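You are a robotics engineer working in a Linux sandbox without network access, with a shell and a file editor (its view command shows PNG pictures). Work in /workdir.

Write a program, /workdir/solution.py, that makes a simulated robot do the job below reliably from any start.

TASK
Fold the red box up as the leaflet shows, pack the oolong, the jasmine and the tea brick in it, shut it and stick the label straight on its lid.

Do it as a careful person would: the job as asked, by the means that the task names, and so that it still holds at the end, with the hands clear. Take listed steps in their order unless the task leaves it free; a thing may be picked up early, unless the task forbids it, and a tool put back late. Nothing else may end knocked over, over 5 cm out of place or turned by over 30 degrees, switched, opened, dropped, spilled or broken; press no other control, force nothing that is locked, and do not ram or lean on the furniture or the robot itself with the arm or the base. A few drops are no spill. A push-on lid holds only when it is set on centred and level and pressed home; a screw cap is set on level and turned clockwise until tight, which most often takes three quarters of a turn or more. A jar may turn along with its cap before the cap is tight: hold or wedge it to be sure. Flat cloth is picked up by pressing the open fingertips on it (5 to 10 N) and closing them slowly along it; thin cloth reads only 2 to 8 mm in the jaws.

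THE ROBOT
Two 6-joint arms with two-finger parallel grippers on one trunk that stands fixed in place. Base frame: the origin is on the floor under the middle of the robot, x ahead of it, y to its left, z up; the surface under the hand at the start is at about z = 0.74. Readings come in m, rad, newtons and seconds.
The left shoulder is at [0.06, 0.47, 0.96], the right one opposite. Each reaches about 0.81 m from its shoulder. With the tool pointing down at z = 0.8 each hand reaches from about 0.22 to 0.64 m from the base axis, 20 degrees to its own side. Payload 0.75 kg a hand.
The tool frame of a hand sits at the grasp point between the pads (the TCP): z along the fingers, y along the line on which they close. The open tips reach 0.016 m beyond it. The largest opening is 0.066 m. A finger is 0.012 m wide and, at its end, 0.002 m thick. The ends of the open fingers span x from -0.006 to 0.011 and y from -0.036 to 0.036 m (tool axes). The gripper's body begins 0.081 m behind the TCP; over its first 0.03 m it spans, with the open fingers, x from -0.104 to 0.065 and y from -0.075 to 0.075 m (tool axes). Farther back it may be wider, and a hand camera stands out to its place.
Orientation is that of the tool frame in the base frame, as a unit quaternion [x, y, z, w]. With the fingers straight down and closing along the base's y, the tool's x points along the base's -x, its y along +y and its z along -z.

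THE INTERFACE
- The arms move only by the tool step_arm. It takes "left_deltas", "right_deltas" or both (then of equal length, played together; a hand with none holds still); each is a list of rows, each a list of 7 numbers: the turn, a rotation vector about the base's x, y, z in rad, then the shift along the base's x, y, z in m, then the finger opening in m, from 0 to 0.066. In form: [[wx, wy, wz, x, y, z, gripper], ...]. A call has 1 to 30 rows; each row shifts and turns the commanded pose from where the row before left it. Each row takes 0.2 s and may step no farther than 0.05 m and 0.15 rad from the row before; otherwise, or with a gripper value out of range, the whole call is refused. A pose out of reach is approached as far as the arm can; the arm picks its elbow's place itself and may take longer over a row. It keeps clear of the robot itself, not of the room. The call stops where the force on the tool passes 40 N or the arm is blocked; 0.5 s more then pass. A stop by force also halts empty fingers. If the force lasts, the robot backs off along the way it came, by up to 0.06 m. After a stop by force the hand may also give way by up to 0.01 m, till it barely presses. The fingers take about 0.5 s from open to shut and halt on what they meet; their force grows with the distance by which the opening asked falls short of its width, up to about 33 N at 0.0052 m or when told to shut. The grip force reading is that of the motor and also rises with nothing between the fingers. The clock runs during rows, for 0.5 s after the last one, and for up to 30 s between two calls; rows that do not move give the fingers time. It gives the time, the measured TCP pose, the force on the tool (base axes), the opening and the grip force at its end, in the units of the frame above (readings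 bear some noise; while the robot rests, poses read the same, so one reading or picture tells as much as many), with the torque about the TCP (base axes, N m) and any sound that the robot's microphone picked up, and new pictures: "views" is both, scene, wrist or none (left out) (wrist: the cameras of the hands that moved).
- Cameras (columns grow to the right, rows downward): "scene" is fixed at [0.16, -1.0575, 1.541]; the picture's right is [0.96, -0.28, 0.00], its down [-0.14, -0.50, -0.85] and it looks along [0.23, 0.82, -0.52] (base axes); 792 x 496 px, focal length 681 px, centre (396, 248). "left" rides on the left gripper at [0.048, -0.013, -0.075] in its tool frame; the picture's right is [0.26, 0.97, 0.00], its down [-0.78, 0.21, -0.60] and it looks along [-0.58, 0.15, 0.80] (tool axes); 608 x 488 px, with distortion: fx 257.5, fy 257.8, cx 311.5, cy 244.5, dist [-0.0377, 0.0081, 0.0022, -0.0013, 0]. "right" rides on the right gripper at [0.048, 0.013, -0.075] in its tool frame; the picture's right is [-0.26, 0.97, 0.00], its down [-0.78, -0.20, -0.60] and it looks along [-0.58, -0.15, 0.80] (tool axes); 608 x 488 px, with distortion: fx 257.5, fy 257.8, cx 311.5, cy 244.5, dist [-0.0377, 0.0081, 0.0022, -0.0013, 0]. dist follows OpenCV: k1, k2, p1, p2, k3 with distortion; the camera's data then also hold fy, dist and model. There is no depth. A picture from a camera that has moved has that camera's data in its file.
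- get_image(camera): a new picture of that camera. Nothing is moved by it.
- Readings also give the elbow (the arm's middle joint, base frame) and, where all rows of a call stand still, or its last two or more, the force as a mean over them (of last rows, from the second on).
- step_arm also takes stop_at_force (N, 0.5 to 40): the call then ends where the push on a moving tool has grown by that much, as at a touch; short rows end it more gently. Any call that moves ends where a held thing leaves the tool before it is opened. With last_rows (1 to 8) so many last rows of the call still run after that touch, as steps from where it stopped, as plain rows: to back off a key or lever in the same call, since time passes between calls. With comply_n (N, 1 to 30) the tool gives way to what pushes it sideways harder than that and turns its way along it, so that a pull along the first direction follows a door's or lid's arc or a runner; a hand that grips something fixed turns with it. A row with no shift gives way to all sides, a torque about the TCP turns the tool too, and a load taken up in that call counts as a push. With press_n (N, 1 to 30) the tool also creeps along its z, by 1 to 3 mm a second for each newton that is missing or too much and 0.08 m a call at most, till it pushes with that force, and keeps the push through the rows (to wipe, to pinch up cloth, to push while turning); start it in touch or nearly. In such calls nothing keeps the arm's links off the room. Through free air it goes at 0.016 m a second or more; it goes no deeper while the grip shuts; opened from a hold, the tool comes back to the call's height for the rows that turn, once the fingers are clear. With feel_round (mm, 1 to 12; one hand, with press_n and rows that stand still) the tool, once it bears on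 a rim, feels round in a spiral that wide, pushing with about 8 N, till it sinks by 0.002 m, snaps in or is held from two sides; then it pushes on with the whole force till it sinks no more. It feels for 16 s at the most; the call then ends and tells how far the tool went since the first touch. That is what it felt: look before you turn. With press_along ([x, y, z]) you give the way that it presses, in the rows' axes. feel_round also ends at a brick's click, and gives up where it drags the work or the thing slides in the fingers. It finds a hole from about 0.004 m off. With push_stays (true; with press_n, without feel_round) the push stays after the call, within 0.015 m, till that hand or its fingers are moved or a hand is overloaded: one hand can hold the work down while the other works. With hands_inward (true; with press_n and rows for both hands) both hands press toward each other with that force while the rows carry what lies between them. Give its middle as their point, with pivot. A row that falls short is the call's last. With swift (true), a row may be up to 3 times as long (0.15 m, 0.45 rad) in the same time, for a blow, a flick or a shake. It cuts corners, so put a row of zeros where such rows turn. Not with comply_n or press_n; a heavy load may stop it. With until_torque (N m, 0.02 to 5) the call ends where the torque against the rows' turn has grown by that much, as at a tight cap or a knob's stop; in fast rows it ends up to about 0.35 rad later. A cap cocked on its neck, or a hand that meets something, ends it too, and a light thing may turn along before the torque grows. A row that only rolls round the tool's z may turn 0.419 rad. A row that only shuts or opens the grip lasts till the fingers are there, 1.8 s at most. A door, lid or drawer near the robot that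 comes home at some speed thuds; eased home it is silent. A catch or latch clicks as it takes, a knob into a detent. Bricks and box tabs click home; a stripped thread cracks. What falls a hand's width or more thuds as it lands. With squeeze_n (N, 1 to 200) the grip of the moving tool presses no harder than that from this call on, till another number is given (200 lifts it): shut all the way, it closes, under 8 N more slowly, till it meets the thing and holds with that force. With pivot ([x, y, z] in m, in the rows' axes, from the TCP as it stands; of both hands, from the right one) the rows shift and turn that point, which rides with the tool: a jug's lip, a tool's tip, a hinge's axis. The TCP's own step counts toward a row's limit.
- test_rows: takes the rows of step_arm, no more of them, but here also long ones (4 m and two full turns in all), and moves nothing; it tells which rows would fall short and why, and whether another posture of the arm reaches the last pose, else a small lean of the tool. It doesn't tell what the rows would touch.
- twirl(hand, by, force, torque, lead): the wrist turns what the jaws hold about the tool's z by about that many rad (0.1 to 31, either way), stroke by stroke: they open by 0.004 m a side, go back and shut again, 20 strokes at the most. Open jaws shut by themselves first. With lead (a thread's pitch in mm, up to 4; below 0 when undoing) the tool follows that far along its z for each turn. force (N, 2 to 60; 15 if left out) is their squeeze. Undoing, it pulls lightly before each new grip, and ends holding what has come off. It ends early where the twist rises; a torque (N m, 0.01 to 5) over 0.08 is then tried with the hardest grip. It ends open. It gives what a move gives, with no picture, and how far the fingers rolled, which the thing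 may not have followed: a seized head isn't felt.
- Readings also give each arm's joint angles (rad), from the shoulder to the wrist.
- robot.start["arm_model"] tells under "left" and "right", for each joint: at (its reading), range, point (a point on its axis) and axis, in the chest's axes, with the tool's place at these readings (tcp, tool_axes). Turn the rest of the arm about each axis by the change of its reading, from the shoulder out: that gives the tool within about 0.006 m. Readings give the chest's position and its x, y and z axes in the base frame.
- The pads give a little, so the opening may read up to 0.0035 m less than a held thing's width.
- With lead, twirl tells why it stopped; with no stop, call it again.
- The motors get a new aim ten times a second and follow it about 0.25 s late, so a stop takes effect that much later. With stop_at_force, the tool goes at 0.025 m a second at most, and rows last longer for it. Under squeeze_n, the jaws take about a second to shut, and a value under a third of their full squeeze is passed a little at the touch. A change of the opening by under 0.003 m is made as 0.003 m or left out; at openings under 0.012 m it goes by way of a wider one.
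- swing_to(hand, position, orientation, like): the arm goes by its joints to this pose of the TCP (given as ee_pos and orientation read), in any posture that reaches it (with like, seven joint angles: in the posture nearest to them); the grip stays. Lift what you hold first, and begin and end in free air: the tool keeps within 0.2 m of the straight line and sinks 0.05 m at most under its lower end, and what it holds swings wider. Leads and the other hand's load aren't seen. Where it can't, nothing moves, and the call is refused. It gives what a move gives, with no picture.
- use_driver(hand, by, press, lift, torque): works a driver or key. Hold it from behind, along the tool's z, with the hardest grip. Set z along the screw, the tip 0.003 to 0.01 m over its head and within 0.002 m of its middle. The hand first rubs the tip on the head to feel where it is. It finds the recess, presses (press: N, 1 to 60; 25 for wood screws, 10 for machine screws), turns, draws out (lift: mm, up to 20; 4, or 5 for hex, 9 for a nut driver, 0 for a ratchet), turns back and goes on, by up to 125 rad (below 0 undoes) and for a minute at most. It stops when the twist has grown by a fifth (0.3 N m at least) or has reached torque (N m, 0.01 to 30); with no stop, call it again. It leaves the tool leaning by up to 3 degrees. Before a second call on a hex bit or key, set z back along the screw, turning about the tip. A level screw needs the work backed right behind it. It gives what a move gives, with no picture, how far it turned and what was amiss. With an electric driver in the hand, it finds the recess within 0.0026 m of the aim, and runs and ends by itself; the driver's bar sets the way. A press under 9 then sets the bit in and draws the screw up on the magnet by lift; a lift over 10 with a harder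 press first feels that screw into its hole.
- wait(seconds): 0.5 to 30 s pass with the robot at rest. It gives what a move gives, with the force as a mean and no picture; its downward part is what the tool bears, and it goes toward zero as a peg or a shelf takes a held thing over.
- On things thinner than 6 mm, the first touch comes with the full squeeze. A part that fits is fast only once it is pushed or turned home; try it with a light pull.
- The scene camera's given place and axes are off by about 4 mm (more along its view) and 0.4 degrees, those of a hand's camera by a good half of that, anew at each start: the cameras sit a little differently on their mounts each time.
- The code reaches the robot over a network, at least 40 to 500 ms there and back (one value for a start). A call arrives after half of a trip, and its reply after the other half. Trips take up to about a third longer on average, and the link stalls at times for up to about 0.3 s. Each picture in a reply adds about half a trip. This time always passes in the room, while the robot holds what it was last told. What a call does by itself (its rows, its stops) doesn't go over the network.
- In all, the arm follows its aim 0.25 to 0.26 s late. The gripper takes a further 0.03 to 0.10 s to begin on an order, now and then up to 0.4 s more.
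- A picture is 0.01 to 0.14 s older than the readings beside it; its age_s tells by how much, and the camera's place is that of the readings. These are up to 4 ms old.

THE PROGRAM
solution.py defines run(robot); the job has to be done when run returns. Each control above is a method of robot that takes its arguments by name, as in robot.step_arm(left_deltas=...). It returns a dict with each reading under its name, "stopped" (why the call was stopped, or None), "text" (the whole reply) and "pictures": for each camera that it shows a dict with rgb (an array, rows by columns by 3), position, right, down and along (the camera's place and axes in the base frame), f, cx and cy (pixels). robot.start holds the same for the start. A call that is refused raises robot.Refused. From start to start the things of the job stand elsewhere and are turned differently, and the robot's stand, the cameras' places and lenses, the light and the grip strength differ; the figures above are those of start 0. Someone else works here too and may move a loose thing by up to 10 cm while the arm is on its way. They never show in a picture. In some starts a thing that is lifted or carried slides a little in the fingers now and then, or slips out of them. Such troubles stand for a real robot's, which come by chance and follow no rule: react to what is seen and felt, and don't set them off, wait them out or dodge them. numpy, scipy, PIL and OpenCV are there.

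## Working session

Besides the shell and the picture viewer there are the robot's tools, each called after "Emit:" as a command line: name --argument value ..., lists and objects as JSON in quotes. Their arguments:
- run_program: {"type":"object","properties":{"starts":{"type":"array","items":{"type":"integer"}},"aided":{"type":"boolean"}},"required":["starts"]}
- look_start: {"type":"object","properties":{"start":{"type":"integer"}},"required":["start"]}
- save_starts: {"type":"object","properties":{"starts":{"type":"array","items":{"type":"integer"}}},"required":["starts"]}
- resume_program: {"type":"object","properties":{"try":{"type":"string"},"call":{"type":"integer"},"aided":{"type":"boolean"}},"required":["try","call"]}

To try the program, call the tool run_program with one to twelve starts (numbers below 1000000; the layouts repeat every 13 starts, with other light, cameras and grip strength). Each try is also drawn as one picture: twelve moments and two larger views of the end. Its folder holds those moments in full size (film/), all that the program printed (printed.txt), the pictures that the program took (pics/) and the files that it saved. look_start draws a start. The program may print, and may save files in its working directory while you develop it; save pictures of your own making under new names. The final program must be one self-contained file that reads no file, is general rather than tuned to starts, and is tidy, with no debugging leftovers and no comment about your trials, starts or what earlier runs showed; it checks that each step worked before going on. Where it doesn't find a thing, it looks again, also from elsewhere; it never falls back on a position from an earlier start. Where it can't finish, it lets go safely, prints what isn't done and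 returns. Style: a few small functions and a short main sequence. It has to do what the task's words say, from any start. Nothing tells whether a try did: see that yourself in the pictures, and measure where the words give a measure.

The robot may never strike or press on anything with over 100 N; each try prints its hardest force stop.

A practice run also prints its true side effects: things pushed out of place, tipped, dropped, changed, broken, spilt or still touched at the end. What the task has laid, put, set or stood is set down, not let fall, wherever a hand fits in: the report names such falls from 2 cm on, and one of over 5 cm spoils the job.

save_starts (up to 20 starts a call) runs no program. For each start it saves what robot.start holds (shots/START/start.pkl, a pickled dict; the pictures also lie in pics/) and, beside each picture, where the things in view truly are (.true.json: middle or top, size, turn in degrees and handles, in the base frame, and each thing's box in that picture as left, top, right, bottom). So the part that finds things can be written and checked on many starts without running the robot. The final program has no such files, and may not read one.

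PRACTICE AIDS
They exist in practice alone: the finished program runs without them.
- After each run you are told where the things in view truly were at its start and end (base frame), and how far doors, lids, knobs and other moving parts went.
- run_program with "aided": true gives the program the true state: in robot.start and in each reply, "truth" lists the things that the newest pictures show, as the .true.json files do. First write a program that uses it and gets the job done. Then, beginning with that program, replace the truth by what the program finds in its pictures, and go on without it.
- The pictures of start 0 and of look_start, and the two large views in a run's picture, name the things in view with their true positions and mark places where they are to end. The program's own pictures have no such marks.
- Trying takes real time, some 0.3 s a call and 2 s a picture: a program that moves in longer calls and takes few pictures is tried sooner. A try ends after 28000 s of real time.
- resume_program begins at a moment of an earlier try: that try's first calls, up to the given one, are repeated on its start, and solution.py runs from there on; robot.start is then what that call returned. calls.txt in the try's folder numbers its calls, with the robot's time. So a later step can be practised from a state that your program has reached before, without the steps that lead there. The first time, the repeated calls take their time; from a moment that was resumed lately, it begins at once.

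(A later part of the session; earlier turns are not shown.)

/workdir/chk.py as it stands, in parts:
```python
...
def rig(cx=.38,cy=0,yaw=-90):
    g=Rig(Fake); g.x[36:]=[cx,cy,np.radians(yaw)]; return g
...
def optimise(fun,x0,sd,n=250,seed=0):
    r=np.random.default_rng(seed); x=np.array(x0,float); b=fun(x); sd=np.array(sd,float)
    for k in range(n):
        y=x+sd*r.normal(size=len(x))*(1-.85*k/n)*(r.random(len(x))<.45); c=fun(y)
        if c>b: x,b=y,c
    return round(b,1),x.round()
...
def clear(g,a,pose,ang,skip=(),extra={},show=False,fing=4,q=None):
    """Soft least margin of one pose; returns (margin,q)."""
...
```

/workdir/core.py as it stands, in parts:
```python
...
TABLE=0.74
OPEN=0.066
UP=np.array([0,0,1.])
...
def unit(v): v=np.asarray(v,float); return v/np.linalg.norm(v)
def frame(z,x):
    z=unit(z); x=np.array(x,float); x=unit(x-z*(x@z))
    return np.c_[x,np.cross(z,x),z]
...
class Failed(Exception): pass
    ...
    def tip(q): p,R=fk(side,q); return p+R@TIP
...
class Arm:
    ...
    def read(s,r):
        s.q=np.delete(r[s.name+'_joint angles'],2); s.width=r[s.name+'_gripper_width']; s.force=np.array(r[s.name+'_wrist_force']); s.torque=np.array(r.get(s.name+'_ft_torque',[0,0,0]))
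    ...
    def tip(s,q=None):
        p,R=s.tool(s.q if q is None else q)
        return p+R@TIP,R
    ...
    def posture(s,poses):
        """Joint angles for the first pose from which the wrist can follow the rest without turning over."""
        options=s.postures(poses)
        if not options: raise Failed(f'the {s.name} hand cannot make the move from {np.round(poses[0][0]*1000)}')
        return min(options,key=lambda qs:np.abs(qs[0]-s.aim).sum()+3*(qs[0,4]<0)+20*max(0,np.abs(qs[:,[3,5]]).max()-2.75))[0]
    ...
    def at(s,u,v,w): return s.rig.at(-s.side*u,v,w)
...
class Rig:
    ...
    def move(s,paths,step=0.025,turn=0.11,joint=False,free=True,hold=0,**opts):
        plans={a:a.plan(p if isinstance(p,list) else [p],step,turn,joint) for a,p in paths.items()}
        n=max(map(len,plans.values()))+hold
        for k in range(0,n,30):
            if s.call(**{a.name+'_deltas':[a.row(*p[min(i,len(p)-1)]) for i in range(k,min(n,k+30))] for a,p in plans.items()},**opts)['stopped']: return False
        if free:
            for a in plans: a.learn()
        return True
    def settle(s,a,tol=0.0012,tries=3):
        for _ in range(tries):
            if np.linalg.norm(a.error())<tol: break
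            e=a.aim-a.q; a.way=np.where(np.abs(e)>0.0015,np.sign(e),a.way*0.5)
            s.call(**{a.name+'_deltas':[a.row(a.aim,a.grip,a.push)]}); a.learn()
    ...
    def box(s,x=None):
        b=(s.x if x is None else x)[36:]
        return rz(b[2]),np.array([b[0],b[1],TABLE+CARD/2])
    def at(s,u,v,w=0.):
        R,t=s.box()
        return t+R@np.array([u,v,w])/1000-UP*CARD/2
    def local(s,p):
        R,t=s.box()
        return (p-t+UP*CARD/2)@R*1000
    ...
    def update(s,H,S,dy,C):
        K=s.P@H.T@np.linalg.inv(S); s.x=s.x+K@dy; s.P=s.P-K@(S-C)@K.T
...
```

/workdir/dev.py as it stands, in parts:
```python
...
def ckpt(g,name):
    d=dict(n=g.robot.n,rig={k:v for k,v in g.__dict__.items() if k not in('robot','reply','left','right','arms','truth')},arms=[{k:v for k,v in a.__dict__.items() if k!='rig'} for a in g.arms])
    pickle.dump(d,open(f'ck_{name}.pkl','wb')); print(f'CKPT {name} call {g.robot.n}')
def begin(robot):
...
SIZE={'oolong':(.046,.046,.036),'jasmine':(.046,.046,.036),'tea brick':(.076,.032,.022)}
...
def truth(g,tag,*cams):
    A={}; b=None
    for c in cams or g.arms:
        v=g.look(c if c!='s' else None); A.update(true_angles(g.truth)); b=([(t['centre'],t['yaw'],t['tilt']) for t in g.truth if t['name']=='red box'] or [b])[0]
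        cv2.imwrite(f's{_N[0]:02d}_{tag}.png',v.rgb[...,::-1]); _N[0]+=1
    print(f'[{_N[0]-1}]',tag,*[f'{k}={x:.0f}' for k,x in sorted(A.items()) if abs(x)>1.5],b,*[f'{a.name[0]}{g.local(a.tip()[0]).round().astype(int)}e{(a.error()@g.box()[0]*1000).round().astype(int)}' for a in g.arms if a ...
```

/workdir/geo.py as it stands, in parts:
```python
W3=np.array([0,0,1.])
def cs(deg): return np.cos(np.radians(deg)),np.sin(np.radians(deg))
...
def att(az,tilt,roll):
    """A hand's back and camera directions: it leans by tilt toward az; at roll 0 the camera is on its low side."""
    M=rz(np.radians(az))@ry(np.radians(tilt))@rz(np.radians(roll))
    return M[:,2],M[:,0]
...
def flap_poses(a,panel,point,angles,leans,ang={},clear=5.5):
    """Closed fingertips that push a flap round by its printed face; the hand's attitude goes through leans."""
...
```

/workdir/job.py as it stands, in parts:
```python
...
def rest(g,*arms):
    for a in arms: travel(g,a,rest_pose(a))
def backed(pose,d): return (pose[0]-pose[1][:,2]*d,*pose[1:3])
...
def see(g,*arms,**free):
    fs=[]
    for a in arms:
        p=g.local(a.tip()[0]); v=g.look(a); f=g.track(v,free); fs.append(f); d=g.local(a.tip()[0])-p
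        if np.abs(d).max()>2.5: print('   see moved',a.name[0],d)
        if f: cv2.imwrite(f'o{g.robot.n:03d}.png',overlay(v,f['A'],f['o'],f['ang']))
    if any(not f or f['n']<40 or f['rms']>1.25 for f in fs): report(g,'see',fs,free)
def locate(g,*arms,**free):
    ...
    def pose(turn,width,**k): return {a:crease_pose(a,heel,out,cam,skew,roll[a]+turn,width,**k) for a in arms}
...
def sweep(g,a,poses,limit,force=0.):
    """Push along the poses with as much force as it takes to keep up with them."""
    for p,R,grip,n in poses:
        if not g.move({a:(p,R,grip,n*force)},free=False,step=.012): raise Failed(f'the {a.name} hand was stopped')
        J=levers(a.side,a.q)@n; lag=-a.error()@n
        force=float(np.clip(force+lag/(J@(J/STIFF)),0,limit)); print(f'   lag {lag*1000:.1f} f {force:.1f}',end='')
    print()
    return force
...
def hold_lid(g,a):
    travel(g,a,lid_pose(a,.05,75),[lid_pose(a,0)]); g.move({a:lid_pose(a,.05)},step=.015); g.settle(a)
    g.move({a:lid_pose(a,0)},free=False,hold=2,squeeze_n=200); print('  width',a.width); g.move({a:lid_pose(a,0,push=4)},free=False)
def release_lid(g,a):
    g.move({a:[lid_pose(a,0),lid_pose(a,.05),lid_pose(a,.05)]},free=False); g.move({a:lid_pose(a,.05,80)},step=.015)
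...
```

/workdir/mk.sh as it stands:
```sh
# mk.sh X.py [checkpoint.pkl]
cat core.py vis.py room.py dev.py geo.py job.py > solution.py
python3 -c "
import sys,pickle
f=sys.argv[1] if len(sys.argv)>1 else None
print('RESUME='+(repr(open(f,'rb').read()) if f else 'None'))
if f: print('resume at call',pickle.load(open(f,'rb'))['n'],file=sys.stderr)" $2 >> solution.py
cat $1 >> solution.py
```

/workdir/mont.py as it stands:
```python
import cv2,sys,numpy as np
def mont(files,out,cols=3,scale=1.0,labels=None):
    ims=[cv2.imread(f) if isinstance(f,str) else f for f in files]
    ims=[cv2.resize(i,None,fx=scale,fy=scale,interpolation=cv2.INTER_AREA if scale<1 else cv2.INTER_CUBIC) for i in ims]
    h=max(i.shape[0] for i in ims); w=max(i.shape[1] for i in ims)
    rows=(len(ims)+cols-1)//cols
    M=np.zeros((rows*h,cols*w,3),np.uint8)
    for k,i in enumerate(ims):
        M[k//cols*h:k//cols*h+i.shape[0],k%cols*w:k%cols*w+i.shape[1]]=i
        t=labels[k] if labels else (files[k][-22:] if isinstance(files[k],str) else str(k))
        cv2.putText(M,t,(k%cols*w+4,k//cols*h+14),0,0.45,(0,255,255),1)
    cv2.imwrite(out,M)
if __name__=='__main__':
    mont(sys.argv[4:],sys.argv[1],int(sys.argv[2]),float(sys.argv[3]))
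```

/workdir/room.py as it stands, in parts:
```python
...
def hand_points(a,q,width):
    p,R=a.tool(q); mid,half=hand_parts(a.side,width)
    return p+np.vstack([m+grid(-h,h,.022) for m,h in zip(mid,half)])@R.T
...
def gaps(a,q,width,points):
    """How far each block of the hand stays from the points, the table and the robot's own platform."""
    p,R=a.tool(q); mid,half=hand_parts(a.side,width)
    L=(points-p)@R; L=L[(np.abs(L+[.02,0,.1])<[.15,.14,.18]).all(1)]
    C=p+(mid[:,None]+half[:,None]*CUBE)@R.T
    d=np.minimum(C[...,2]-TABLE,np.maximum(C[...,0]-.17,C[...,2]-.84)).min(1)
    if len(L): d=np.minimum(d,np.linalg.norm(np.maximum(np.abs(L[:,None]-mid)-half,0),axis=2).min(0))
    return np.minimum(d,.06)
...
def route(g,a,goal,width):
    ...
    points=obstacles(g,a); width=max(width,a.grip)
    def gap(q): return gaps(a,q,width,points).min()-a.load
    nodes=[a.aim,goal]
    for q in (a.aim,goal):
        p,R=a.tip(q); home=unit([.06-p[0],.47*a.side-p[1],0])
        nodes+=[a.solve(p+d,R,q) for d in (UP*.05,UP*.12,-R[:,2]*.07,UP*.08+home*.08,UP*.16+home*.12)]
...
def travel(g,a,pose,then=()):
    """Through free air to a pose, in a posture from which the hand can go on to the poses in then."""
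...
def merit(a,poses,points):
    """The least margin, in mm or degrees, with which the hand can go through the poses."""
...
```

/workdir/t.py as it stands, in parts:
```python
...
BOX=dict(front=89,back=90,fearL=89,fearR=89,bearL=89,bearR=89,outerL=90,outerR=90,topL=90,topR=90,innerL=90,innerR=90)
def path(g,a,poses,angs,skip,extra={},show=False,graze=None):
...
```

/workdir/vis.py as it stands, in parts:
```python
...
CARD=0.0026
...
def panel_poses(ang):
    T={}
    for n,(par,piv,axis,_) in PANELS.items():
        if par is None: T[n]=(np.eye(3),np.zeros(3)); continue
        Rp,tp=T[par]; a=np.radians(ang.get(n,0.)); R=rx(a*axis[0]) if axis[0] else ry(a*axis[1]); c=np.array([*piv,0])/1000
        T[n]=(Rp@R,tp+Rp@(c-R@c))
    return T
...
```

```bash
cd /workdir; cat >> geo.py <<'E'
WING_LEAN=((10,68,90),(-40,68,130))
TUCK_LEAN=((-55,19,45),(-95,37,160))
def tuck_grip(a,tuck,grip,away=0.):
    R,o=panel_poses({'back':90,'tuck':tuck})['tuck']; back=att(-62,62,0)[0]; back=unit(back-R[:,2]*(back@R[:,2])*.6)
    return a.pose(R@[25,230,0]+o*1000+W3*1.3+back*away,back,np.cross(back,-R[:,2]),grip)
def corner_pose(a,lid,tuck,front,width,grip=None,away=0.,push=0.):
    """Astride the lid's front edge: one fingertip on the lid, the other one, width away, on the tuck flap."""
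    R,o=panel_poses({'back':90,'lid':lid})['lid']; c,s=cs(front); grip=grip or width
    inset=width*cs(lid+tuck-front-180)[1]/cs(tuck)[1] if 0 else width*np.sin(np.radians(tuck-90-front+lid))/np.sin(np.radians(tuck))
    back=unit([.3,-s,c]); point=R@[10,202-inset,-1.3]+o*1000+W3*1.3-np.array([0,c,s])*grip/2
    return a.pose(point+back*away,back,(1,0,0),grip/1000,(0,0,-push))
CLOSE=((0,110,-10,34),(15,112,-3,34),(30,114,4,34),(45,116,12,33),(57,117,18,32),(66,116,22,31),(71,110,25,30))
def held_pose(xy,z,toward,grip,lean=20):
    """The grasp of a thing that stands at xy; the hand leans toward that bearing, its camera on top."""
    c,s=cs(lean); out=np.array([np.cos(toward),np.sin(toward),0]); back=UP*c+out*s
    return np.array([*xy[:2],TABLE+z])-out*s*.006,frame(-back,UP*s-out*c),grip
SLOTS={'tea brick':(44,0),'oolong':(-3,19),'jasmine':(-42,-17)}
E
sed -i 's/inset=width\*cs(lid+tuck-front-180)\[1\]\/cs(tuck)\[1\] if 0 else /inset=/' geo.py
cat >> job.py <<'E'
def pack(g,a,name):
    x=g.things[name]; l,w,h=SIZE[name]; z=h-.014 if l==w else .008; others=np.vstack([p for n,p in g.fixed.items() if n!=name])
    ways=np.radians(range(0,360,20)) if l==w else x[2]+np.array([0,np.pi])
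    way=max(ways,key=lambda y:merit(a,[held_pose(x,k,y,OPEN) for k in (z,z+.06)],others))
    travel(g,a,held_pose(x,z+.05,way,OPEN)); g.move({a:held_pose(x,z,way,OPEN)},step=.012); g.settle(a)
    g.move({a:held_pose(x,z,way,0)},free=False,hold=4,squeeze_n=20); print('  width',a.width); del g.fixed[name]
    g.move({a:held_pose(x,z+.07,way,0)},free=False,step=.015); a.load=.025
    def over(dz,grip=0): return held_pose(g.at(*SLOTS[name],0),z+CARD+dz,g.x[38]-np.pi/2,grip)
    travel(g,a,over(.085),[over(0)]); see(g,a); g.move({a:over(.055)}); g.settle(a); truth(g,'over',a); print('  width',a.width)
    g.move({a:over(-.001)},free=False,step=.01,hold=1); loose=a.width+.008
    g.move({a:over(-.001,loose)},free=False,hold=2,squeeze_n=200); g.move({a:over(.06,loose)},step=.015); a.load=0; truth(g,'set',a)
    print('  ',[(t['name'],g.local(np.array(t['centre'])).round(),t['yaw']) for t in g.truth if t['name'] in SIZE])
def fold_flap(g,a,panel,name,point,leans):
    def poses(*angles): return flap_poses(a,panel,point,angles,leans)
    first=poses(-30)[0]; arc=poses(0,25,50,75,95,115,132,146,146)
    travel(g,a,backed(first,.05),[first,*arc]); g.move({a:first[:3]},step=.012)
    sweep(g,a,arc,6); truth(g,name,a)
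    way=[p[:3] for p in poses(130,110,90,70,55)]
    g.move({a:way+[backed(way[-1],.05)]},free=False,step=.012); g.ang[name]=80; truth(g,name,a)
def shut(g):
    L,R=g.arms; way=[corner_pose(L,*k) for k in CLOSE]
    travel(g,L,corner_pose(L,*CLOSE[0],grip=44,away=45),way); see(g,L,lid=5,tuck=6)
    g.move({L:way[:4]},free=False,step=.008); truth(g,'half',R)
    g.move({L:way[4:6]},free=False,step=.006); truth(g,'entry',R)
    g.move({L:way[6]},free=False,step=.004); truth(g,'in',R); g.clicks=0
    g.move({L:[corner_pose(L,73,110,25,30,50),corner_pose(L,88,95,25,30,60)]},free=False,step=.005); truth(g,'down',R)
    g.move({L:corner_pose(L,91,92,25,30,60,push=12)},free=False,step=.005,hold=2); truth(g,'pressed',R)
    g.move({L:corner_pose(L,90,92,25,30,60,away=60)},free=False); g.ang.update(lid=90,tuck=90,wingL=90,wingR=90); truth(g,'off',R)
E
cat > e.py <<'E'
def run(robot):
    g=begin(robot); L,R=g.arms; g.loud=0
    for n in SLOTS: pack(g,L,n)
    rest(g,L); locate(g,L,R,lid=5); ckpt(g,'packed')
    hold_lid(g,R); fold_flap(g,L,'wingR','wingL',(115,166),WING_LEAN); fold_flap(g,L,'tuck','tuck',(25,236),TUCK_LEAN)
    travel(g,L,tuck_grip(L,80,.05,55),[tuck_grip(L,80,0)]); see(g,L,tuck=8); g.move({L:tuck_grip(L,g.ang['tuck'],.05)},step=.012)
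    g.move({L:tuck_grip(L,g.ang['tuck'],0)},free=False,hold=2); print('  width',L.width); release_lid(g,R)
    fold_flap(g,R,'wingR','wingR',(115,166),WING_LEAN); rest(g,R)
    g.move({L:[tuck_grip(L,g.ang['tuck'],.05)]*2},free=False); g.move({L:tuck_grip(L,g.ang['tuck'],.05,60)}); rest(g,L)
    locate(g,L,R,lid=6,tuck=8,wingL=8,wingR=8); truth(g,'flaps'); ckpt(g,'flaps')
    shut(g); rest(g,L); locate(g,L,R,lid=6); truth(g,'end'); ckpt(g,'shut')
E
cat > t2.py <<'E'
exec(open('t.py').read().split("if __name__")[0])
g=rig(.38,.03); L,R=g.arms
ways=[*CLOSE,(73,110,25,30,50),(88,95,25,30,60)]
path(g,L,[corner_pose(L,*k) for k in ways],[{**BOX,'wingL':88,'wingR':88,'lid':k[0],'tuck':k[1]} for k in ways],['lid','tuck'],show=True)
for k in ways: print(g.local(corner_pose(L,*k)[0]),end='')
for n,s in SLOTS.items():
    w=SIZE[n][1]+.008
    clear(g,L,held_pose(g.at(*s,0),.024 if n!='tea brick' else .0106,-np.pi,w),BOX,show=True,fing=0)
print(g.local(tuck_grip(L,80,0)[0]),g.local(flap_poses(L,'wingR',(115,166),[90],WING_LEAN)[0][0]),flap_poses(L,'wingR',(115,166),[0],WING_LEAN)[0][3])
E
python3 t2.py
```

```text
   l [ 43  42  59  20  75 -50] lid/f2+:19 tuck/f2+:20 wingL/cam:54
   l [ 47  36  73  15  62 -49] lid/f2+:23 tuck/f2+:23 wingL/cam:49
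   l [ 51  31  83  10  50 -45] lid/f2+:26 tuck/f2-:27 wingL/cam:45
   l [ 55  29  92   0  39 -38] tuck/f2-:25 lid/f2+:27 wingL/cam:44
   l [ 58  28  97 -11  31 -27] tuck/f2-:24 lid/f2-:24 front/f0-:36
   l [ 60  29 100 -21  27 -17] lid/f2-:22 tuck/f2-:22 front/f0-:25
   l [ 61  29 102 -31  25  -7] front/f0-:19 lid/f2-:22 tuck/f2-:23
   l [ 62  29 103 -33  24  -4] front/f0-:16 lid/f2+:32 tuck/f2+:37
   l [ 64  31 105 -39  22   3] front/f0-:30 lid/f2+:35 floor/rail:39
   joints 10
[-10.   36.1 136.7][-10.   16.  126.9][-10.   -0.  113.2][-10.  -12.1  97.8][-10.  -19.3  84.6][-10.  -24.   74.7][-10.  -28.6  69.8][-10.  -38.   63.1][-10.  -47.6  43. ]   l [  63   53   64  -22   55 -105] innerR/f3+:-2 topR/f3+:-2 fearR/f3+:0 outerR/f3+:3
   l [  59   46   76  -23   49 -107] lid/cam:3 tuck/cam:11 back/f0-:24 innerL/f3-:32
   l [  60   38   93  -26   42 -101] innerL/f2-:1 topL/f2-:1 fearL/f2-:4 outerL/f2-:7
[-25.   23.9 156.7] [-88.   19.  115.8] [-1. -0.  0.]
```

```bash
cd /workdir; sh mk.sh e.py runs/048_start7/ck_sides.pkl
```

```text
resume at call 386
```

Emit:
resume_program --try "048_start7" --call 386 --aided true

```text
start 7: the program crashed; ended at 766 s after 6 calls; force stops 0; side effects: gift brick is still touched; picture: runs/049_start7/film.png
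truly, at the start (base frame, m): red box middle [0.358, -0.025, 0.741], turned -88.0 degrees; oolong middle [0.382, 0.275, 0.758], turned -54.0 degrees; red box inside top [0.362, -0.025, 0.743], turned -88.0 degrees; jasmine middle [0.301, 0.354, 0.758], turned 36.0 degrees; tea brick middle [0.54, 0.345, 0.751], turned 130.0 degrees; label middle [0.579, -0.317, 0.815], turned -82.0 degrees; red box front wall middle [0.281, -0.029, 0.741], turned to 0.0 degrees (shut 90.0, open 0.0); red box right outer wall middle [0.363, -0.144, 0.741], turned to -0.0 degrees (shut 90.0, open 0.0); red box right front ear middle [0.287, -0.141, 0.741], turned to -0.0 degrees (shut 90.0, open 0.0); red box back wall middle [0.435, -0.022, 0.741], turned to -0.0 degrees (shut 90.0, open 0.0); red box right wall top middle [0.364, -0.173, 0.741], turned to -0.0 degrees (shut 90.0, open 0.0); red box right back ear middle [0.438, -0.134, 0.741], turned to 0.0 degrees (shut 90.0, open 0.0); red box right inner wall middle [0.365, -0.201, 0.741], turned to 0.0 degrees (shut 90.0, open 0.0); red box left outer wall middle [0.353, 0.094, 0.741], turned to -0.0 degrees (shut 90.0, open 0.0); red box left front ear middle [0.278, 0.084, 0.741], turned to -0.0 degrees (shut 90.0, open 0.0); red box lid middle [0.51, -0.019, 0.741], turned to -0.0 degrees (shut 90.0, open 0.0)
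truly, at the end (base frame, m): red box middle [0.378, 0.028, 0.741], turned -89.0 degrees; oolong middle [0.406, 0.418, 0.758], turned -53.0 degrees; red box inside top [0.382, 0.028, 0.743], turned -89.0 degrees; jasmine middle [0.301, 0.354, 0.758], turned 36.0 degrees; tea brick middle [0.537, 0.344, 0.819], turned 130.0 degrees; label middle [0.579, -0.317, 0.815], turned -82.0 degrees; red box right lid wing middle [0.433, -0.072, 0.843], turned to -1.1 degrees (shut 90.0, open 0.0); red box right wall top middle [0.379, -0.062, 0.792], turned to 92.8 degrees (shut 90.0, open 0.0); red box right front ear middle [0.35, -0.063, 0.766], turned to 89.4 degrees (shut 90.0, open 0.0); red box right outer wall middle [0.38, -0.066, 0.767], turned to 89.4 degrees (shut 90.0, open 0.0); red box right inner wall middle [0.379, -0.059, 0.767], turned to 86.4 degrees (shut 90.0, open 0.0); red box right back ear middle [0.409, -0.062, 0.766], turned to 89.4 degrees (shut 90.0, open 0.0); red box tuck flap middle [0.432, 0.029, 0.914], turned to -0.0 degrees (shut 90.0, open 0.0); red box left lid wing middle [0.429, 0.129, 0.843], turned to -1.4 degrees (shut 90.0, open 0.0); red box lid middle [0.431, 0.029, 0.842], turned to -1.1 degrees (shut 90.0, open 0.0); red box front wall middle [0.326, 0.027, 0.767], turned to 89.2 degrees (shut 90.0, open 0.0)
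truly, parts that move: red box front wall turns from 90 (shut) to 0 (open) degrees: 0 at the start, 0 to 89.2 on the way, 89.2 at the end; red box right outer wall turns from 90 (shut) to 0 (open) degrees: -0 at the start, -0 to 89.4 on the way, 89.4 at the end; red box right front ear turns from 90 (shut) to 0 (open) degrees: -0 at the start, -0 to 89.4 on the way, 89.4 at the end; red box back wall turns from 90 (shut) to 0 (open) degrees: -0 at the start, -0 to 90.1 on the way, 89.8 at the end; red box right wall top turns from 90 (shut) to 0 (open) degrees: -0 at the start, -0 to 93.1 on the way, 92.8 at the end; red box right back ear turns from 90 (shut) to 0 (open) degrees: 0 at the start, 0 to 89.4 on the way, 89.4 at the end; red box right inner wall turns from 90 (shut) to 0 (open) degrees: 0 at the start, 0 to 86.4 on the way, 86.4 at the end; red box left outer wall turns from 90 (shut) to 0 (open) degrees: -0 at the start, -0 to 90.6 on the way, 89.4 at the end
  width 0.0314
Traceback (most recent call last):
  File "solution.py", line 818, in run
    for n in SLOTS: pack(g,L,n)
                    ~~~~^^^^^^^
  File "solution.py", line 795, in pack
    travel(g,a,over(.085),[over(0)]); see(g,a); g.move({a:over(.055)}); g.settle(a); truth(g,'over',a); print('  width',a.width)
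    ~~~~~~^^^^^^^^^^^^^^^^^^^^^^^^^^
  File "solution.py", line 451, in travel
    for q in route(g,a,goal,width):
             ~~~~~^^^^^^^^^^^^^^^^
  File "solution.py", line 438, in route
    if np.isinf(length[1]): raise Failed(f'the {a.name} hand finds no free way')
                            ^^^^^^^^^^^^^^^^^^^^^^^^^^^^^^^^^^^^^^^^^^^^^^^^^^^^
<run_path>.Failed: the left hand finds no free way
```

```bash
cd /workdir; cat > pr.sh <<'E'
# pr.sh run : printed.txt without the settled panels
sed -E 's/(back|front)=(8[6-9]|9[0-2]) //g;s/[bf]ear[LR]=(8[5-9]|9.) //g;s/inner[LR]=8[5-7] //g;s/outer[LR]=(89|90) //g;s/top[LR]=9[2-4] //g' runs/$1*/printed.txt | cut -c1-${2:-170}
E
sh pr.sh 049 | head -60
```

```text
  width 0.0314
Traceback (most recent call last):
  File "solution.py", line 818, in run
    for n in SLOTS: pack(g,L,n)
                    ~~~~^^^^^^^
  File "solution.py", line 795, in pack
    travel(g,a,over(.085),[over(0)]); see(g,a); g.move({a:over(.055)}); g.settle(a); truth(g,'over',a); print('  width',a.width)
    ~~~~~~^^^^^^^^^^^^^^^^^^^^^^^^^^
  File "solution.py", line 451, in travel
    for q in route(g,a,goal,width):
             ~~~~~^^^^^^^^^^^^^^^^
  File "solution.py", line 438, in route
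    if np.isinf(length[1]): raise Failed(f'the {a.name} hand finds no free way')
                            ^^^^^^^^^^^^^^^^^^^^^^^^^^^^^^^^^^^^^^^^^^^^^^^^^^^^
<run_path>.Failed: the left hand finds no free way
```

```bash
cd /workdir; python3 - <<'E'
s=open('/workdir/room.py').read()
s=s.replace("""    def gap(q): return gaps(a,q,width,points).min()-a.load
""","""    def gap(q):
        d=gaps(a,q,width,points).min(); p=a.tip(q)[0]
        return min(d,p[2]-TABLE-.03,np.linalg.norm(points-p,axis=1).min()-a.load) if a.load else d
""")
open('/workdir/room.py','w').write(s)
s=open('/workdir/job.py').read()
s=s.replace("a.load=.025","a.load=l/2+.005").replace("travel(g,a,over(.085),[over(0)]); see(g,a); g.move({a:over(.055)})","travel(g,a,front(.085),[over(.085),over(0)]); see(g,a); g.move({a:[over(.07),over(.055)]})")
s=s.replace("    travel(g,a,front(","    def front(dz): return held_pose(g.at(SLOTS[name][0],-35),z+dz,g.x[38]-np.pi/2,0)\n    travel(g,a,front(")
open('/workdir/job.py','w').write(s)
E
sh mk.sh e.py runs/048_start7/ck_sides.pkl
```

```text
resume at call 386
```

Emit:
resume_program --try "048_start7" --call 386 --aided true

```text
start 7: the program ran to its end; ended at 986 s after 136 calls; force stops 0; side effects: none; picture: runs/050_start7/film.png
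truly, at the start (base frame, m): red box middle [0.358, -0.025, 0.741], turned -88.0 degrees; oolong middle [0.382, 0.275, 0.758], turned -54.0 degrees; red box inside top [0.362, -0.025, 0.743], turned -88.0 degrees; jasmine middle [0.301, 0.354, 0.758], turned 36.0 degrees; tea brick middle [0.54, 0.345, 0.751], turned 130.0 degrees; label middle [0.579, -0.317, 0.815], turned -82.0 degrees; red box front wall middle [0.281, -0.029, 0.741], turned to 0.0 degrees (shut 90.0, open 0.0); red box right outer wall middle [0.363, -0.144, 0.741], turned to -0.0 degrees (shut 90.0, open 0.0); red box right front ear middle [0.287, -0.141, 0.741], turned to -0.0 degrees (shut 90.0, open 0.0); red box back wall middle [0.435, -0.022, 0.741], turned to -0.0 degrees (shut 90.0, open 0.0); red box right wall top middle [0.364, -0.173, 0.741], turned to -0.0 degrees (shut 90.0, open 0.0); red box right back ear middle [0.438, -0.134, 0.741], turned to 0.0 degrees (shut 90.0, open 0.0); red box right inner wall middle [0.365, -0.201, 0.741], turned to 0.0 degrees (shut 90.0, open 0.0); red box left outer wall middle [0.353, 0.094, 0.741], turned to -0.0 degrees (shut 90.0, open 0.0); red box left front ear middle [0.278, 0.084, 0.741], turned to -0.0 degrees (shut 90.0, open 0.0); red box lid middle [0.51, -0.019, 0.741], turned to -0.0 degrees (shut 90.0, open 0.0)
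truly, at the end (base frame, m): red box middle [0.296, 0.062, 0.741], turned -89.0 degrees; oolong middle [0.32, 0.063, 0.761], turned 135.0 degrees; red box inside top [0.3, 0.062, 0.743], turned -89.0 degrees; jasmine middle [0.295, 0.106, 0.761], turned -144.0 degrees; tea brick middle [0.303, 0.015, 0.754], turned -178.0 degrees; label middle [0.579, -0.317, 0.815], turned -82.0 degrees; red box left lid wing middle [0.32, 0.154, 0.839], turned to 61.7 degrees (shut 90.0, open 0.0); red box left wall top middle [0.294, 0.153, 0.792], turned to 93.7 degrees (shut 90.0, open 0.0); red box left outer wall middle [0.294, 0.156, 0.767], turned to 89.5 degrees (shut 90.0, open 0.0); red box left inner wall middle [0.294, 0.149, 0.767], turned to 85.5 degrees (shut 90.0, open 0.0); red box tuck flap middle [0.307, 0.062, 0.892], turned to 75.0 degrees (shut 90.0, open 0.0); red box left front ear middle [0.265, 0.152, 0.766], turned to 89.4 degrees (shut 90.0, open 0.0); red box right lid wing middle [0.322, -0.022, 0.839], turned to 80.2 degrees (shut 90.0, open 0.0); red box lid middle [0.338, 0.063, 0.842], turned to 10.7 degrees (shut 90.0, open 0.0); red box right wall top middle [0.299, -0.028, 0.792], turned to 92.4 degrees (shut 90.0, open 0.0); red box right outer wall middle [0.299, -0.031, 0.767], turned to 89.4 degrees (shut 90.0, open 0.0)
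truly, parts that move: red box front wall turns from 90 (shut) to 0 (open) degrees: 0 at the start, 0 to 89.6 on the way, 89.6 at the end; red box right outer wall turns from 90 (shut) to 0 (open) degrees: -0 at the start, -0 to 89.5 on the way, 89.4 at the end; red box right front ear turns from 90 (shut) to 0 (open) degrees: -0 at the start, -0 to 89.4 on the way, 89.4 at the end; red box back wall turns from 90 (shut) to 0 (open) degrees: -0 at the start, -0 to 91.5 on the way, 91.4 at the end; red box right wall top turns from 90 (shut) to 0 (open) degrees: -0 at the start, -0 to 92.8 on the way, 92.4 at the end; red box right back ear turns from 90 (shut) to 0 (open) degrees: 0 at the start, 0 to 89.4 on the way, 89.4 at the end; red box right inner wall turns from 90 (shut) to 0 (open) degrees: 0 at the start, 0 to 86.8 on the way, 86.8 at the end; red box left outer wall turns from 90 (shut) to 0 (open) degrees: -0 at the start, -0 to 89.5 on the way, 89.5 at the end
 89]e[ 0 -1  1]
   lag 4.8 f 0.7   lag 2.8 f 1.1   lag 2.2 f 1.6   lag 7.2 f 3.9   lag 2.1 f 5.0   lag -0.7 f 4.7   lag -3.5 f 3.2   lag -5.0 f 1.8   lag -4.6 f 0.5
[8] tuck back=91 innerL=86 outerL=90 outerR=90 topL=93 topR=93 tuck=148 wingL=78 ([0.377, 0.027, 0.742], -89.0, 0) r[67 51 88]e[-1 -1  0]
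[9] tuck back=91 fearR=89 front=90 innerR=86 outerR=90 topR=93 tuck=81 wingL=78 ([0.377, 0.027, 0.742], -89.0, 0) r[67 51 88]e[-1 -1  0]
  width 0.0027
   lag -1.5 f 0.0   lag 3.1 f 0.4   lag 1.1 f 0.5   lag -0.8 f 0.4   lag -0.8 f 0.1   lag 0.3 f 0.4   lag -1.2 f 0.0   lag -0.6 f 0.0   lag -1.0 f 0.0
[10] wingR back=90 front=90 innerR=87 outerR=89 topL=93 topR=93 tuck=74 wingL=78 wingR=149 ([0.377, 0.026, 0.741], -89.0, 0) r[ 55  27 118]e[-4 -1  2]
[11] wingR back=90 innerL=86 innerR=87 outerR=89 topL=93 topR=93 tuck=74 wingL=78 wingR=80 ([0.377, 0.026, 0.741], -89.0, 0)
   locate 0.58 [(332, 0.8), (230, 0.7)] lid=2/0 tuck=71/74 wingL=82/78 wingR=85/80 [-0.8  2.6 -4.5]
[13] flaps innerL=86 innerR=87 outerL=90 outerR=89 topL=93 topR=92 tuck=74 wingL=78 wingR=80 ([0.377, 0.026, 0.741], -89.0, 0)
CKPT flaps call 503
STOPPED stopped in row 15 (left hand): the held thing left the tool; the commanded pose is now the measured one
[14] half back=92 front=90 innerL=86 lid=29 outerL=90 topL=93 topR=92 tuck=132 wingL=78 wingR=80 ([0.371, 0.024, 0.741], -89.0, 0) l[ -8  -4 110]e[0 0 0]
STOPPED stopped in row 7 (left hand): the held thing left the tool; the commanded pose is now the measured one
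[15] entry back=92 front=90 innerL=85 lid=30 outerL=90 topL=95 topR=92 tuck=141 wingL=77 wingR=80 ([0.354, 0.022, 0.741], -91.0, 0) l[ -6 -13  93]e[0 0 0]
[16] in back=92 front=90 innerL=85 lid=30 outerL=90 topL=95 topR=92 tuck=139 wingL=76 wingR=80 ([0.35, 0.022, 0.741], -90.0, 0) l[ -5 -15  89]e[ 5 13 19]
[17] down back=92 front=90 innerL=86 lid=27 outerL=90 topL=94 topR=92 tuck=92 wingL=75 wingR=80 ([0.324, 0.022, 0.741], -86.0, 0) l[ -8 -39  59]e[ 2  9 16]
[18] pressed back=92 front=90 innerL=86 lid=28 outerL=90 topL=94 topR=92 tuck=91 wingL=75 wingR=80 ([0.323, 0.022, 0.741], -86.0, 0) l[ -7 -42  58]e[ 3  6 19]
[19] off back=91 front=90 innerL=86 lid=16 outerL=90 topL=94 topR=92 tuck=81 wingL=75 wingR=80 ([0.292, 0.038, 0.741], -84.0, 0) l[-29 -74  88]e[-2 -2 -5]
   locate 0.42 [(98, 0.9), (24, 1.4)] lid=90/11 [-0.5  2.1  5.5]
[21] end fearL=89 innerL=86 lid=11 outerL=90 outerR=89 topL=94 topR=92 tuck=75 wingL=62 wingR=80 ([0.296, 0.062, 0.741], -89.0, 0)
CKPT shut call 522
```

```bash
cd /workdir; sh pr.sh 050 | head -60
```

```text
  width 0.0313
   see [(38, 1.1)] [ 0.3  0.4 11.2]
[0] over ([0.378, 0.028, 0.741], -89.0, 0) l[43  1 64]e[-1 -1 -2]
  width 0.0312
[1] set ([0.375, 0.019, 0.741], -87.0, 0) l[43  2 69]e[-1  0 -1]
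   [('oolong', array([-389.,   39.,   18.]), -53.0), ('jasmine', array([-328.,  -68.,   18.]), 36.0), ('tea brick', array([49., -6., 14.]), -178.0)]
  width 0.0444
   see [None] [  3.3   9.4 -23.7]
[2] over ([0.375, 0.019, 0.741], -87.0, 0) l[-2 23 81]e[1 2 1]
  width 0.0444
[3] set ([0.375, 0.019, 0.741], -87.0, 0) l[-4 20 82]e[-1 -1 -2]
   [('oolong', array([ 2., 14., 21.]), 127.0), ('jasmine', array([-328.,  -68.,   18.]), 36.0), ('tea brick', array([49., -6., 14.]), -178.0)]
  width 0.0447
   see [None] [  3.3   9.4 -23.7]
[4] over ([0.375, 0.019, 0.741], -87.0, 0) l[-44 -15  79]e[-2  0 -1]
  width 0.0447
[5] set ([0.372, 0.027, 0.741], -89.0, 0) l[-38 -12  88]e[4 3 3]
   [('oolong', array([ 1., 16., 21.]), 133.0), ('jasmine', array([-41., -13.,  21.]), -144.0), ('tea brick', array([46., -9., 14.]), -179.0)]
   locate 0.70 [(229, 0.9), (130, 1.1)] lid=3/nan [ 0.5  1.  12.9]
CKPT packed call 439
  width 0.0019
   lag 2.0 f 0.4   lag 2.4 f 0.7   lag 0.9 f 0.8   lag -0.5 f 0.7   lag -2.1 f 0.0   lag -1.7 f 0.0   lag -0.9 f 0.0   lag -0.2 f 0.0   lag -1.1 f 0.0
[6] wingL wingL=145 ([0.376, 0.026, 0.742], -88.0, 0) l[-57  29 117]e[2 0 2] r[68 51 89]e[ 0 -1  1]
[7] wingL wingL=78 ([0.376, 0.026, 0.742], -88.0, 0) r[68 51 89]e[ 0 -1  1]
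   lag 4.8 f 0.7   lag 2.8 f 1.1   lag 2.2 f 1.6   lag 7.2 f 3.9   lag 2.1 f 5.0   lag -0.7 f 4.7   lag -3.5 f 3.2   lag -5.0 f 1.8   lag -4.6 f 0.5
[8] tuck tuck=148 wingL=78 ([0.377, 0.027, 0.742], -89.0, 0) r[67 51 88]e[-1 -1  0]
[9] tuck tuck=81 wingL=78 ([0.377, 0.027, 0.742], -89.0, 0) r[67 51 88]e[-1 -1  0]
  width 0.0027
   lag -1.5 f 0.0   lag 3.1 f 0.4   lag 1.1 f 0.5   lag -0.8 f 0.4   lag -0.8 f 0.1   lag 0.3 f 0.4   lag -1.2 f 0.0   lag -0.6 f 0.0   lag -1.0 f 0.0
[10] wingR tuck=74 wingL=78 wingR=149 ([0.377, 0.026, 0.741], -89.0, 0) r[ 55  27 118]e[-4 -1  2]
[11] wingR tuck=74 wingL=78 wingR=80 ([0.377, 0.026, 0.741], -89.0, 0)
   locate 0.58 [(332, 0.8), (230, 0.7)] lid=2/0 tuck=71/74 wingL=82/78 wingR=85/80 [-0.8  2.6 -4.5]
[13] flaps tuck=74 wingL=78 wingR=80 ([0.377, 0.026, 0.741], -89.0, 0)
CKPT flaps call 503
STOPPED stopped in row 15 (left hand): the held thing left the tool; the commanded pose is now the measured one
[14] half lid=29 tuck=132 wingL=78 wingR=80 ([0.371, 0.024, 0.741], -89.0, 0) l[ -8  -4 110]e[0 0 0]
STOPPED stopped in row 7 (left hand): the held thing left the tool; the commanded pose is now the measured one
[15] entry lid=30 topL=95 tuck=141 wingL=77 wingR=80 ([0.354, 0.022, 0.741], -91.0, 0) l[ -6 -13  93]e[0 0 0]
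[16] in lid=30 topL=95 tuck=139 wingL=76 wingR=80 ([0.35, 0.022, 0.741], -90.0, 0) l[ -5 -15  89]e[ 5 13 19]
[17] down lid=27 tuck=92 wingL=75 wingR=80 ([0.324, 0.022, 0.741], -86.0, 0) l[ -8 -39  59]e[ 2  9 16]
[18] pressed lid=28 tuck=91 wingL=75 wingR=80 ([0.323, 0.022, 0.741], -86.0, 0) l[ -7 -42  58]e[ 3  6 19]
[19] off lid=16 tuck=81 wingL=75 wingR=80 ([0.292, 0.038, 0.741], -84.0, 0) l[-29 -74  88]e[-2 -2 -5]
   locate 0.42 [(98, 0.9), (24, 1.4)] lid=90/11 [-0.5  2.1  5.5]
[21] end lid=11 tuck=75 wingL=62 wingR=80 ([0.296, 0.062, 0.741], -89.0, 0)
CKPT shut call 522
```

```bash
cd /workdir; ls runs/050_start7 | tr '\n' ' '; python3 mont.py v/a.png 2 0.75 runs/050_start7/s12* runs/050_start7/s13* runs/050_start7/s14* runs/050_start7/s05*
```

```text
calls.txt ck_flaps.pkl ck_packed.pkl ck_shut.pkl film film.png o393.png o439l.png o439r.png o475.png o501l.png o501r.png o505.png o520l.png o520r.png pics printed.txt s00_over.png s01_set.png s02_over.png s03_set.png s04_over.png s05_set.png s06_wingL.png s07_wingL.png s08_tuck.png s09_tuck.png s10_wingR.png s11_wingR.png s12_flaps.png s13_flaps.png s14_half.png s15_entry.png s16_in.png s17_down.png s18_pressed.png s19_off.png s20_end.png s21_end.png solution.py 
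```

View /workdir/v/a.png

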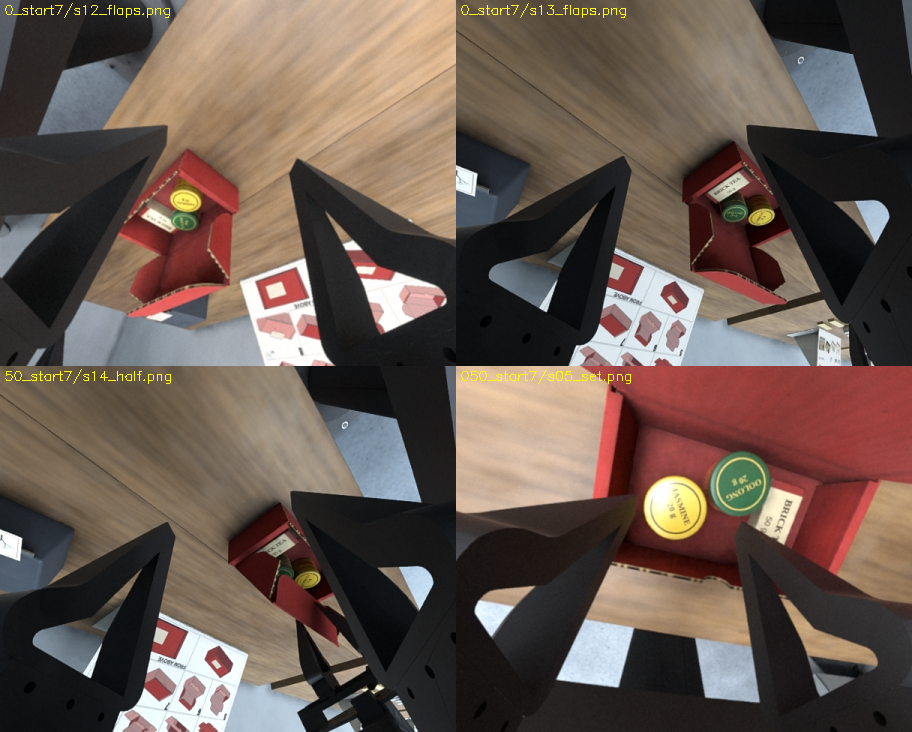

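```bash
cd /workdir; python3 - <<'E'
s=open('/workdir/geo.py').read()
i=s.index('def corner_pose'); j=s.index('def held_pose')
s=s[:i]+'''def corner_pose(a,lid,width=28,away=0.,push=0.,slant=28):
    """Astride a wing's crease: one fingertip on the lid, the other one on the wing."""
    R,o=panel_poses({'back':90,'lid':lid})['lid']; (c,s),(ck,sk)=cs(33),cs(slant)
    back,across=R@[c*ck,sk,-s*ck],R@[s,0,c]
    return a.pose(R@[62,174,-1.3]+o*1000+W3*1.3+across*width/2+back*away,back,CAM*np.cross(across,back),width/1000,(0,0,-push))
CAM=1
def guide_pose(a,lid,tuck,clear=5):
    R,o=panel_poses({'back':90,'lid':lid,'tuck':tuck})['tuck']
    return a.pose(R@[25,226,-clear]+o*1000+W3*1.3,*att(*GUIDE),0.)
GUIDE=(-70,50,120)
def press_pose(a,u,v,z,push=0.): return a.pose((u,v,z),*att(*PRESS),0.,(0,0,-push))
PRESS=(-30,12,60)
'''+s[j:]
open('/workdir/geo.py','w').write(s)
E
cat > t2.py <<'E'
exec(open('t.py').read().split("if __name__")[0])
g=rig(.38,.03); L,R=g.arms
def A(l,t=78,w=100): return {**BOX,'wingL':w,'wingR':w,'lid':l,'tuck':t}
for CAM in (1,-1):
  for sl in (15,28,40):
    ways=[(0,45,40),(0,28),(25,28),(52,28),(54,62),(70,62),(90,62)]
    print(CAM,sl,[round(path(g,a,[corner_pose(a,*k,slant=sl) for k in ways],[A(k[0]) for k in ways],['lid','wingL','wingR']),1) for a in g.arms])
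E
python3 t2.py
```

```text
1 15 [np.float64(6.2), np.float64(6.2)]
1 28 [np.float64(1.6), np.float64(-3.3)]
1 40 [-60, -60]
-1 15 [np.float64(5.8), np.float64(5.9)]
-1 28 [np.float64(1.0), np.float64(1.0)]
-1 40 [np.float64(-7.2), np.float64(-7.3)]
```

```bash
cd /workdir; cat > t2.py <<'E'
exec(open('t.py').read().split("if __name__")[0])
g=rig(.38,.03); L,R=g.arms
def A(l,t=78,w=100): return {**BOX,'wingL':w,'wingR':w,'lid':l,'tuck':t}
ways=[(0,45,40),(0,28),(25,28),(52,28),(54,62),(70,62),(90,62)]
for CAM in (1,-1):
    path(g,R,[corner_pose(R,*k,slant=15) for k in ways],[A(k[0]) for k in ways],['lid','wingL','wingR'],show=True)
for k in ways:
    p,Rr,w,_=corner_pose(R,*k,slant=15); print(g.local(p+Rr[:,1]*w/2).round(),g.local(p-Rr[:,1]*w/2).round(),(-Rr[:,2]@g.box()[0]*100).round())
E
python3 t2.py
```

```text
   r [24 55 67 73 90 57] tuck/f0+:36 floor/d405:53 lid/f2+:59
   r [28 57 65 75 86 58] tuck/f2+:21 wingR/f2+:27 lid/f2+:27
   r [32 44 85 72 68 33] tuck/f2+:21 wingR/f2+:27 lid/f2+:27
   r [ 37  35 103  82  46   1] tuck/f2+:21 wingR/f2+:27 lid/f2+:27
   r [ 37  35 107  87  45  -7] outerR/f0-:11 topR/f0-:11 front/f0-:19
   r [ 41  34 114 108  37 -38] outerR/f0-:11 tuck/f2+:21 front/f0-:21
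   r [ 45  38 119 142  39 -83] floor/rail:10 outerR/f0-:10 topR/f2+:18
   joints 17
   r [  24   54   67 -107  -90   58] tuck/f0-:36 floor/rail:57 lid/f2-:58
   r [  28   56   65 -105  -86   59] tuck/f2-:18 lid/f2-:27 wingR/f2-:27
   r [  32   43   86 -108  -68   34] tuck/f2-:18 lid/f2-:27 wingR/f2-:27
   r [ 38  34 104 -97 -46   1] tuck/f2-:18 lid/f2-:27 wingR/f2-:27
   r [ 38  34 108 -92 -45  -7] outerR/f0+:11 topR/f0+:11 tuck/f2-:18
   r [ 42  34 115 -71 -37 -39] outerR/f0+:11 tuck/f2-:18 front/f0+:21
   r [ 46  38 120 -37 -39 -84] floor/rail:9 outerR/f0+:10 tuck/f2-:18
   joints 18
[119.  36. 134.] [ 94.  74. 134.] [81. 53. 26.]
[ 77.  29. 124.] [ 62.  53. 124.] [81. 53. 26.]
[ 77.   1. 108.] [ 62.  22. 118.] [81. 37. 46.]
[ 77. -19.  79.] [62. -4. 97.] [81. 12. 57.]
[ 96. -36.  53.] [62. -6. 95.] [81. 10. 58.]
[ 96. -33.  29.] [ 62. -16.  78.] [81. -6. 58.]
[ 96. -20.   1.] [ 62. -20.  53.] [ 81. -26.  53.]
```

```bash
cd /workdir; python3 - <<'E'
s=open('/workdir/geo.py').read()
s=s.replace("def corner_pose(a,lid,width=28,away=0.,push=0.,slant=28):","def corner_pose(a,lid,width=28,steep=33,slant=15,away=0.,push=0.):").replace("(c,s),(ck,sk)=cs(33),cs(slant)","(c,s),(ck,sk)=cs(steep),cs(slant)")
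open('/workdir/geo.py','w').write(s)
E
cat > t2.py <<'E'
exec(open('t.py').read().split("if __name__")[0])
g=rig(.38,.03); L,R=g.arms
def A(l,t=78,w=100): return {**BOX,'wingL':w,'wingR':w,'lid':l,'tuck':t}
ways=[(0,45),(0,28),(25,28),(52,28),(54,56,60,25),(70,56,60,15),(90,56,60,0)]
for CAM in (1,-1):
    path(g,R,[corner_pose(R,*k) for k in ways],[A(k[0]) for k in ways],['lid','wingL','wingR'],show=True)
CAM=1
def f(x,show=False):
    global GUIDE; GUIDE=x
    H={'hand':np.vstack([hand_points(R,R.posture([corner_pose(R,*k)]),.056) for k in ways[4:6]])}; W=[(54,70),(54,116),(70,112)]
    return path(g,L,[guide_pose(L,*k) for k in W],[A(*k,88) for k in W],['tuck'],H,show)
for x0 in ([-70,50,120],[-70,50,40]):
    r=optimise(f,x0,[12,8,25],n=50); print(r); f(r[1],True)
H={'hand':hand_points(R,R.posture([corner_pose(R,*ways[-1])]),.056)}
for PRESS in ((-30,12,60),(-30,25,0),(-30,25,-60),(-10,30,90),(-10,30,0)):
    print(PRESS); path(g,L,[press_pose(L,5,-38,54)],[A(90,90,90)],['lid','tuck','front'],H,True)
E
python3 t2.py
```

```text
   r [28 55 68 75 86 56] tuck/f2+:21 wingR/f2+:27 lid/f2+:27
   r [28 57 65 75 86 58] tuck/f2+:21 wingR/f2+:27 lid/f2+:27
   r [32 44 85 72 68 33] tuck/f2+:21 wingR/f2+:27 lid/f2+:27
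   r [ 37  35 103  82  46   1] tuck/f2+:21 wingR/f2+:27 lid/f2+:27
   r [43 32 92 34 47 37] tuck/f2+:22 lid/f2+:33 outerR/f0-:34
   r [45 32 98 38 37 26] outerR/f0-:24 topR/f0-:25 tuck/f2+:26
   r [ 45  34 101  44  31  10] outerR/f0-:25 tuck/f0+:30 topR/f2+:30
   joints 17
   r [  28   54   69 -105  -86   57] tuck/f2-:18 lid/f2-:27 wingR/f2-:27
   r [  28   56   65 -105  -86   59] tuck/f2-:18 lid/f2-:27 wingR/f2-:27
   r [  32   43   86 -108  -68   34] tuck/f2-:18 lid/f2-:27 wingR/f2-:27
   r [ 38  34 104 -97 -46   1] tuck/f2-:18 lid/f2-:27 wingR/f2-:27
   r [  44   32   93 -146  -47   38] tuck/f2-:20 lid/f2-:30 wingR/f2-:34
   r [  45   31   99 -142  -37   26] tuck/f2-:24 outerR/f0+:24 topR/f0+:25
   r [  46   33  102 -136  -30   10] outerR/f0+:25 tuck/f1-:28 topR/f2-:30
   joints 18
(np.float64(13.3), array([-91.,  48.,  92.]))
   l [ 74  34  99 -63  53  26] lid/f1+:21 tuck/f2-:22 floor/rail:28
   l [ 74  34  99 -63  53  26] lid/f1+:21 floor/rail:28 hand/d405:30
   l [ 75  37  99 -65  53  30] front/f0-:15 lid/f2+:16 floor/rail:20
   joints 41
(np.float64(12.1), array([-116.,   65.,   27.]))
   l [ 78  51  75 -62  86 101] tuck/f2-:12 lid/f2-:23 hand/d405:35
   l [ 78  51  75 -62  86 101] lid/f2-:23 tuck/f2-:32 hand/d405:35
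   l [ 79  54  75 -62  85 104] front/f0-:12 lid/f2-:19 floor/motor:24
   joints 21
(-30, 12, 60)
   l [ 57  36  87   1  45 -63] hand/d405:34 front/f2-:36 lid/f2-:36
   joints 33
(-30, 25, 0)
   l [ 56  31 100   4  24  -7] hand/d405:30 front/f2-:33 tuck/f2+:34
   joints 12
(-30, 25, -60)
   l [ 56  30 101   4  24  53] front/f2+:30 tuck/f2+:31 lid/f2+:31
   joints 12
(-10, 30, 90)
   l [  52   30  104 -143  -23   31] front/f2-:29 tuck/f2-:29 lid/f2-:30
   joints 11
(-10, 30, 0)
   l [ 52  31 102  36  24 -58] front/f2-:31 lid/f2-:32 tuck/f2-:32
   joints 12
```

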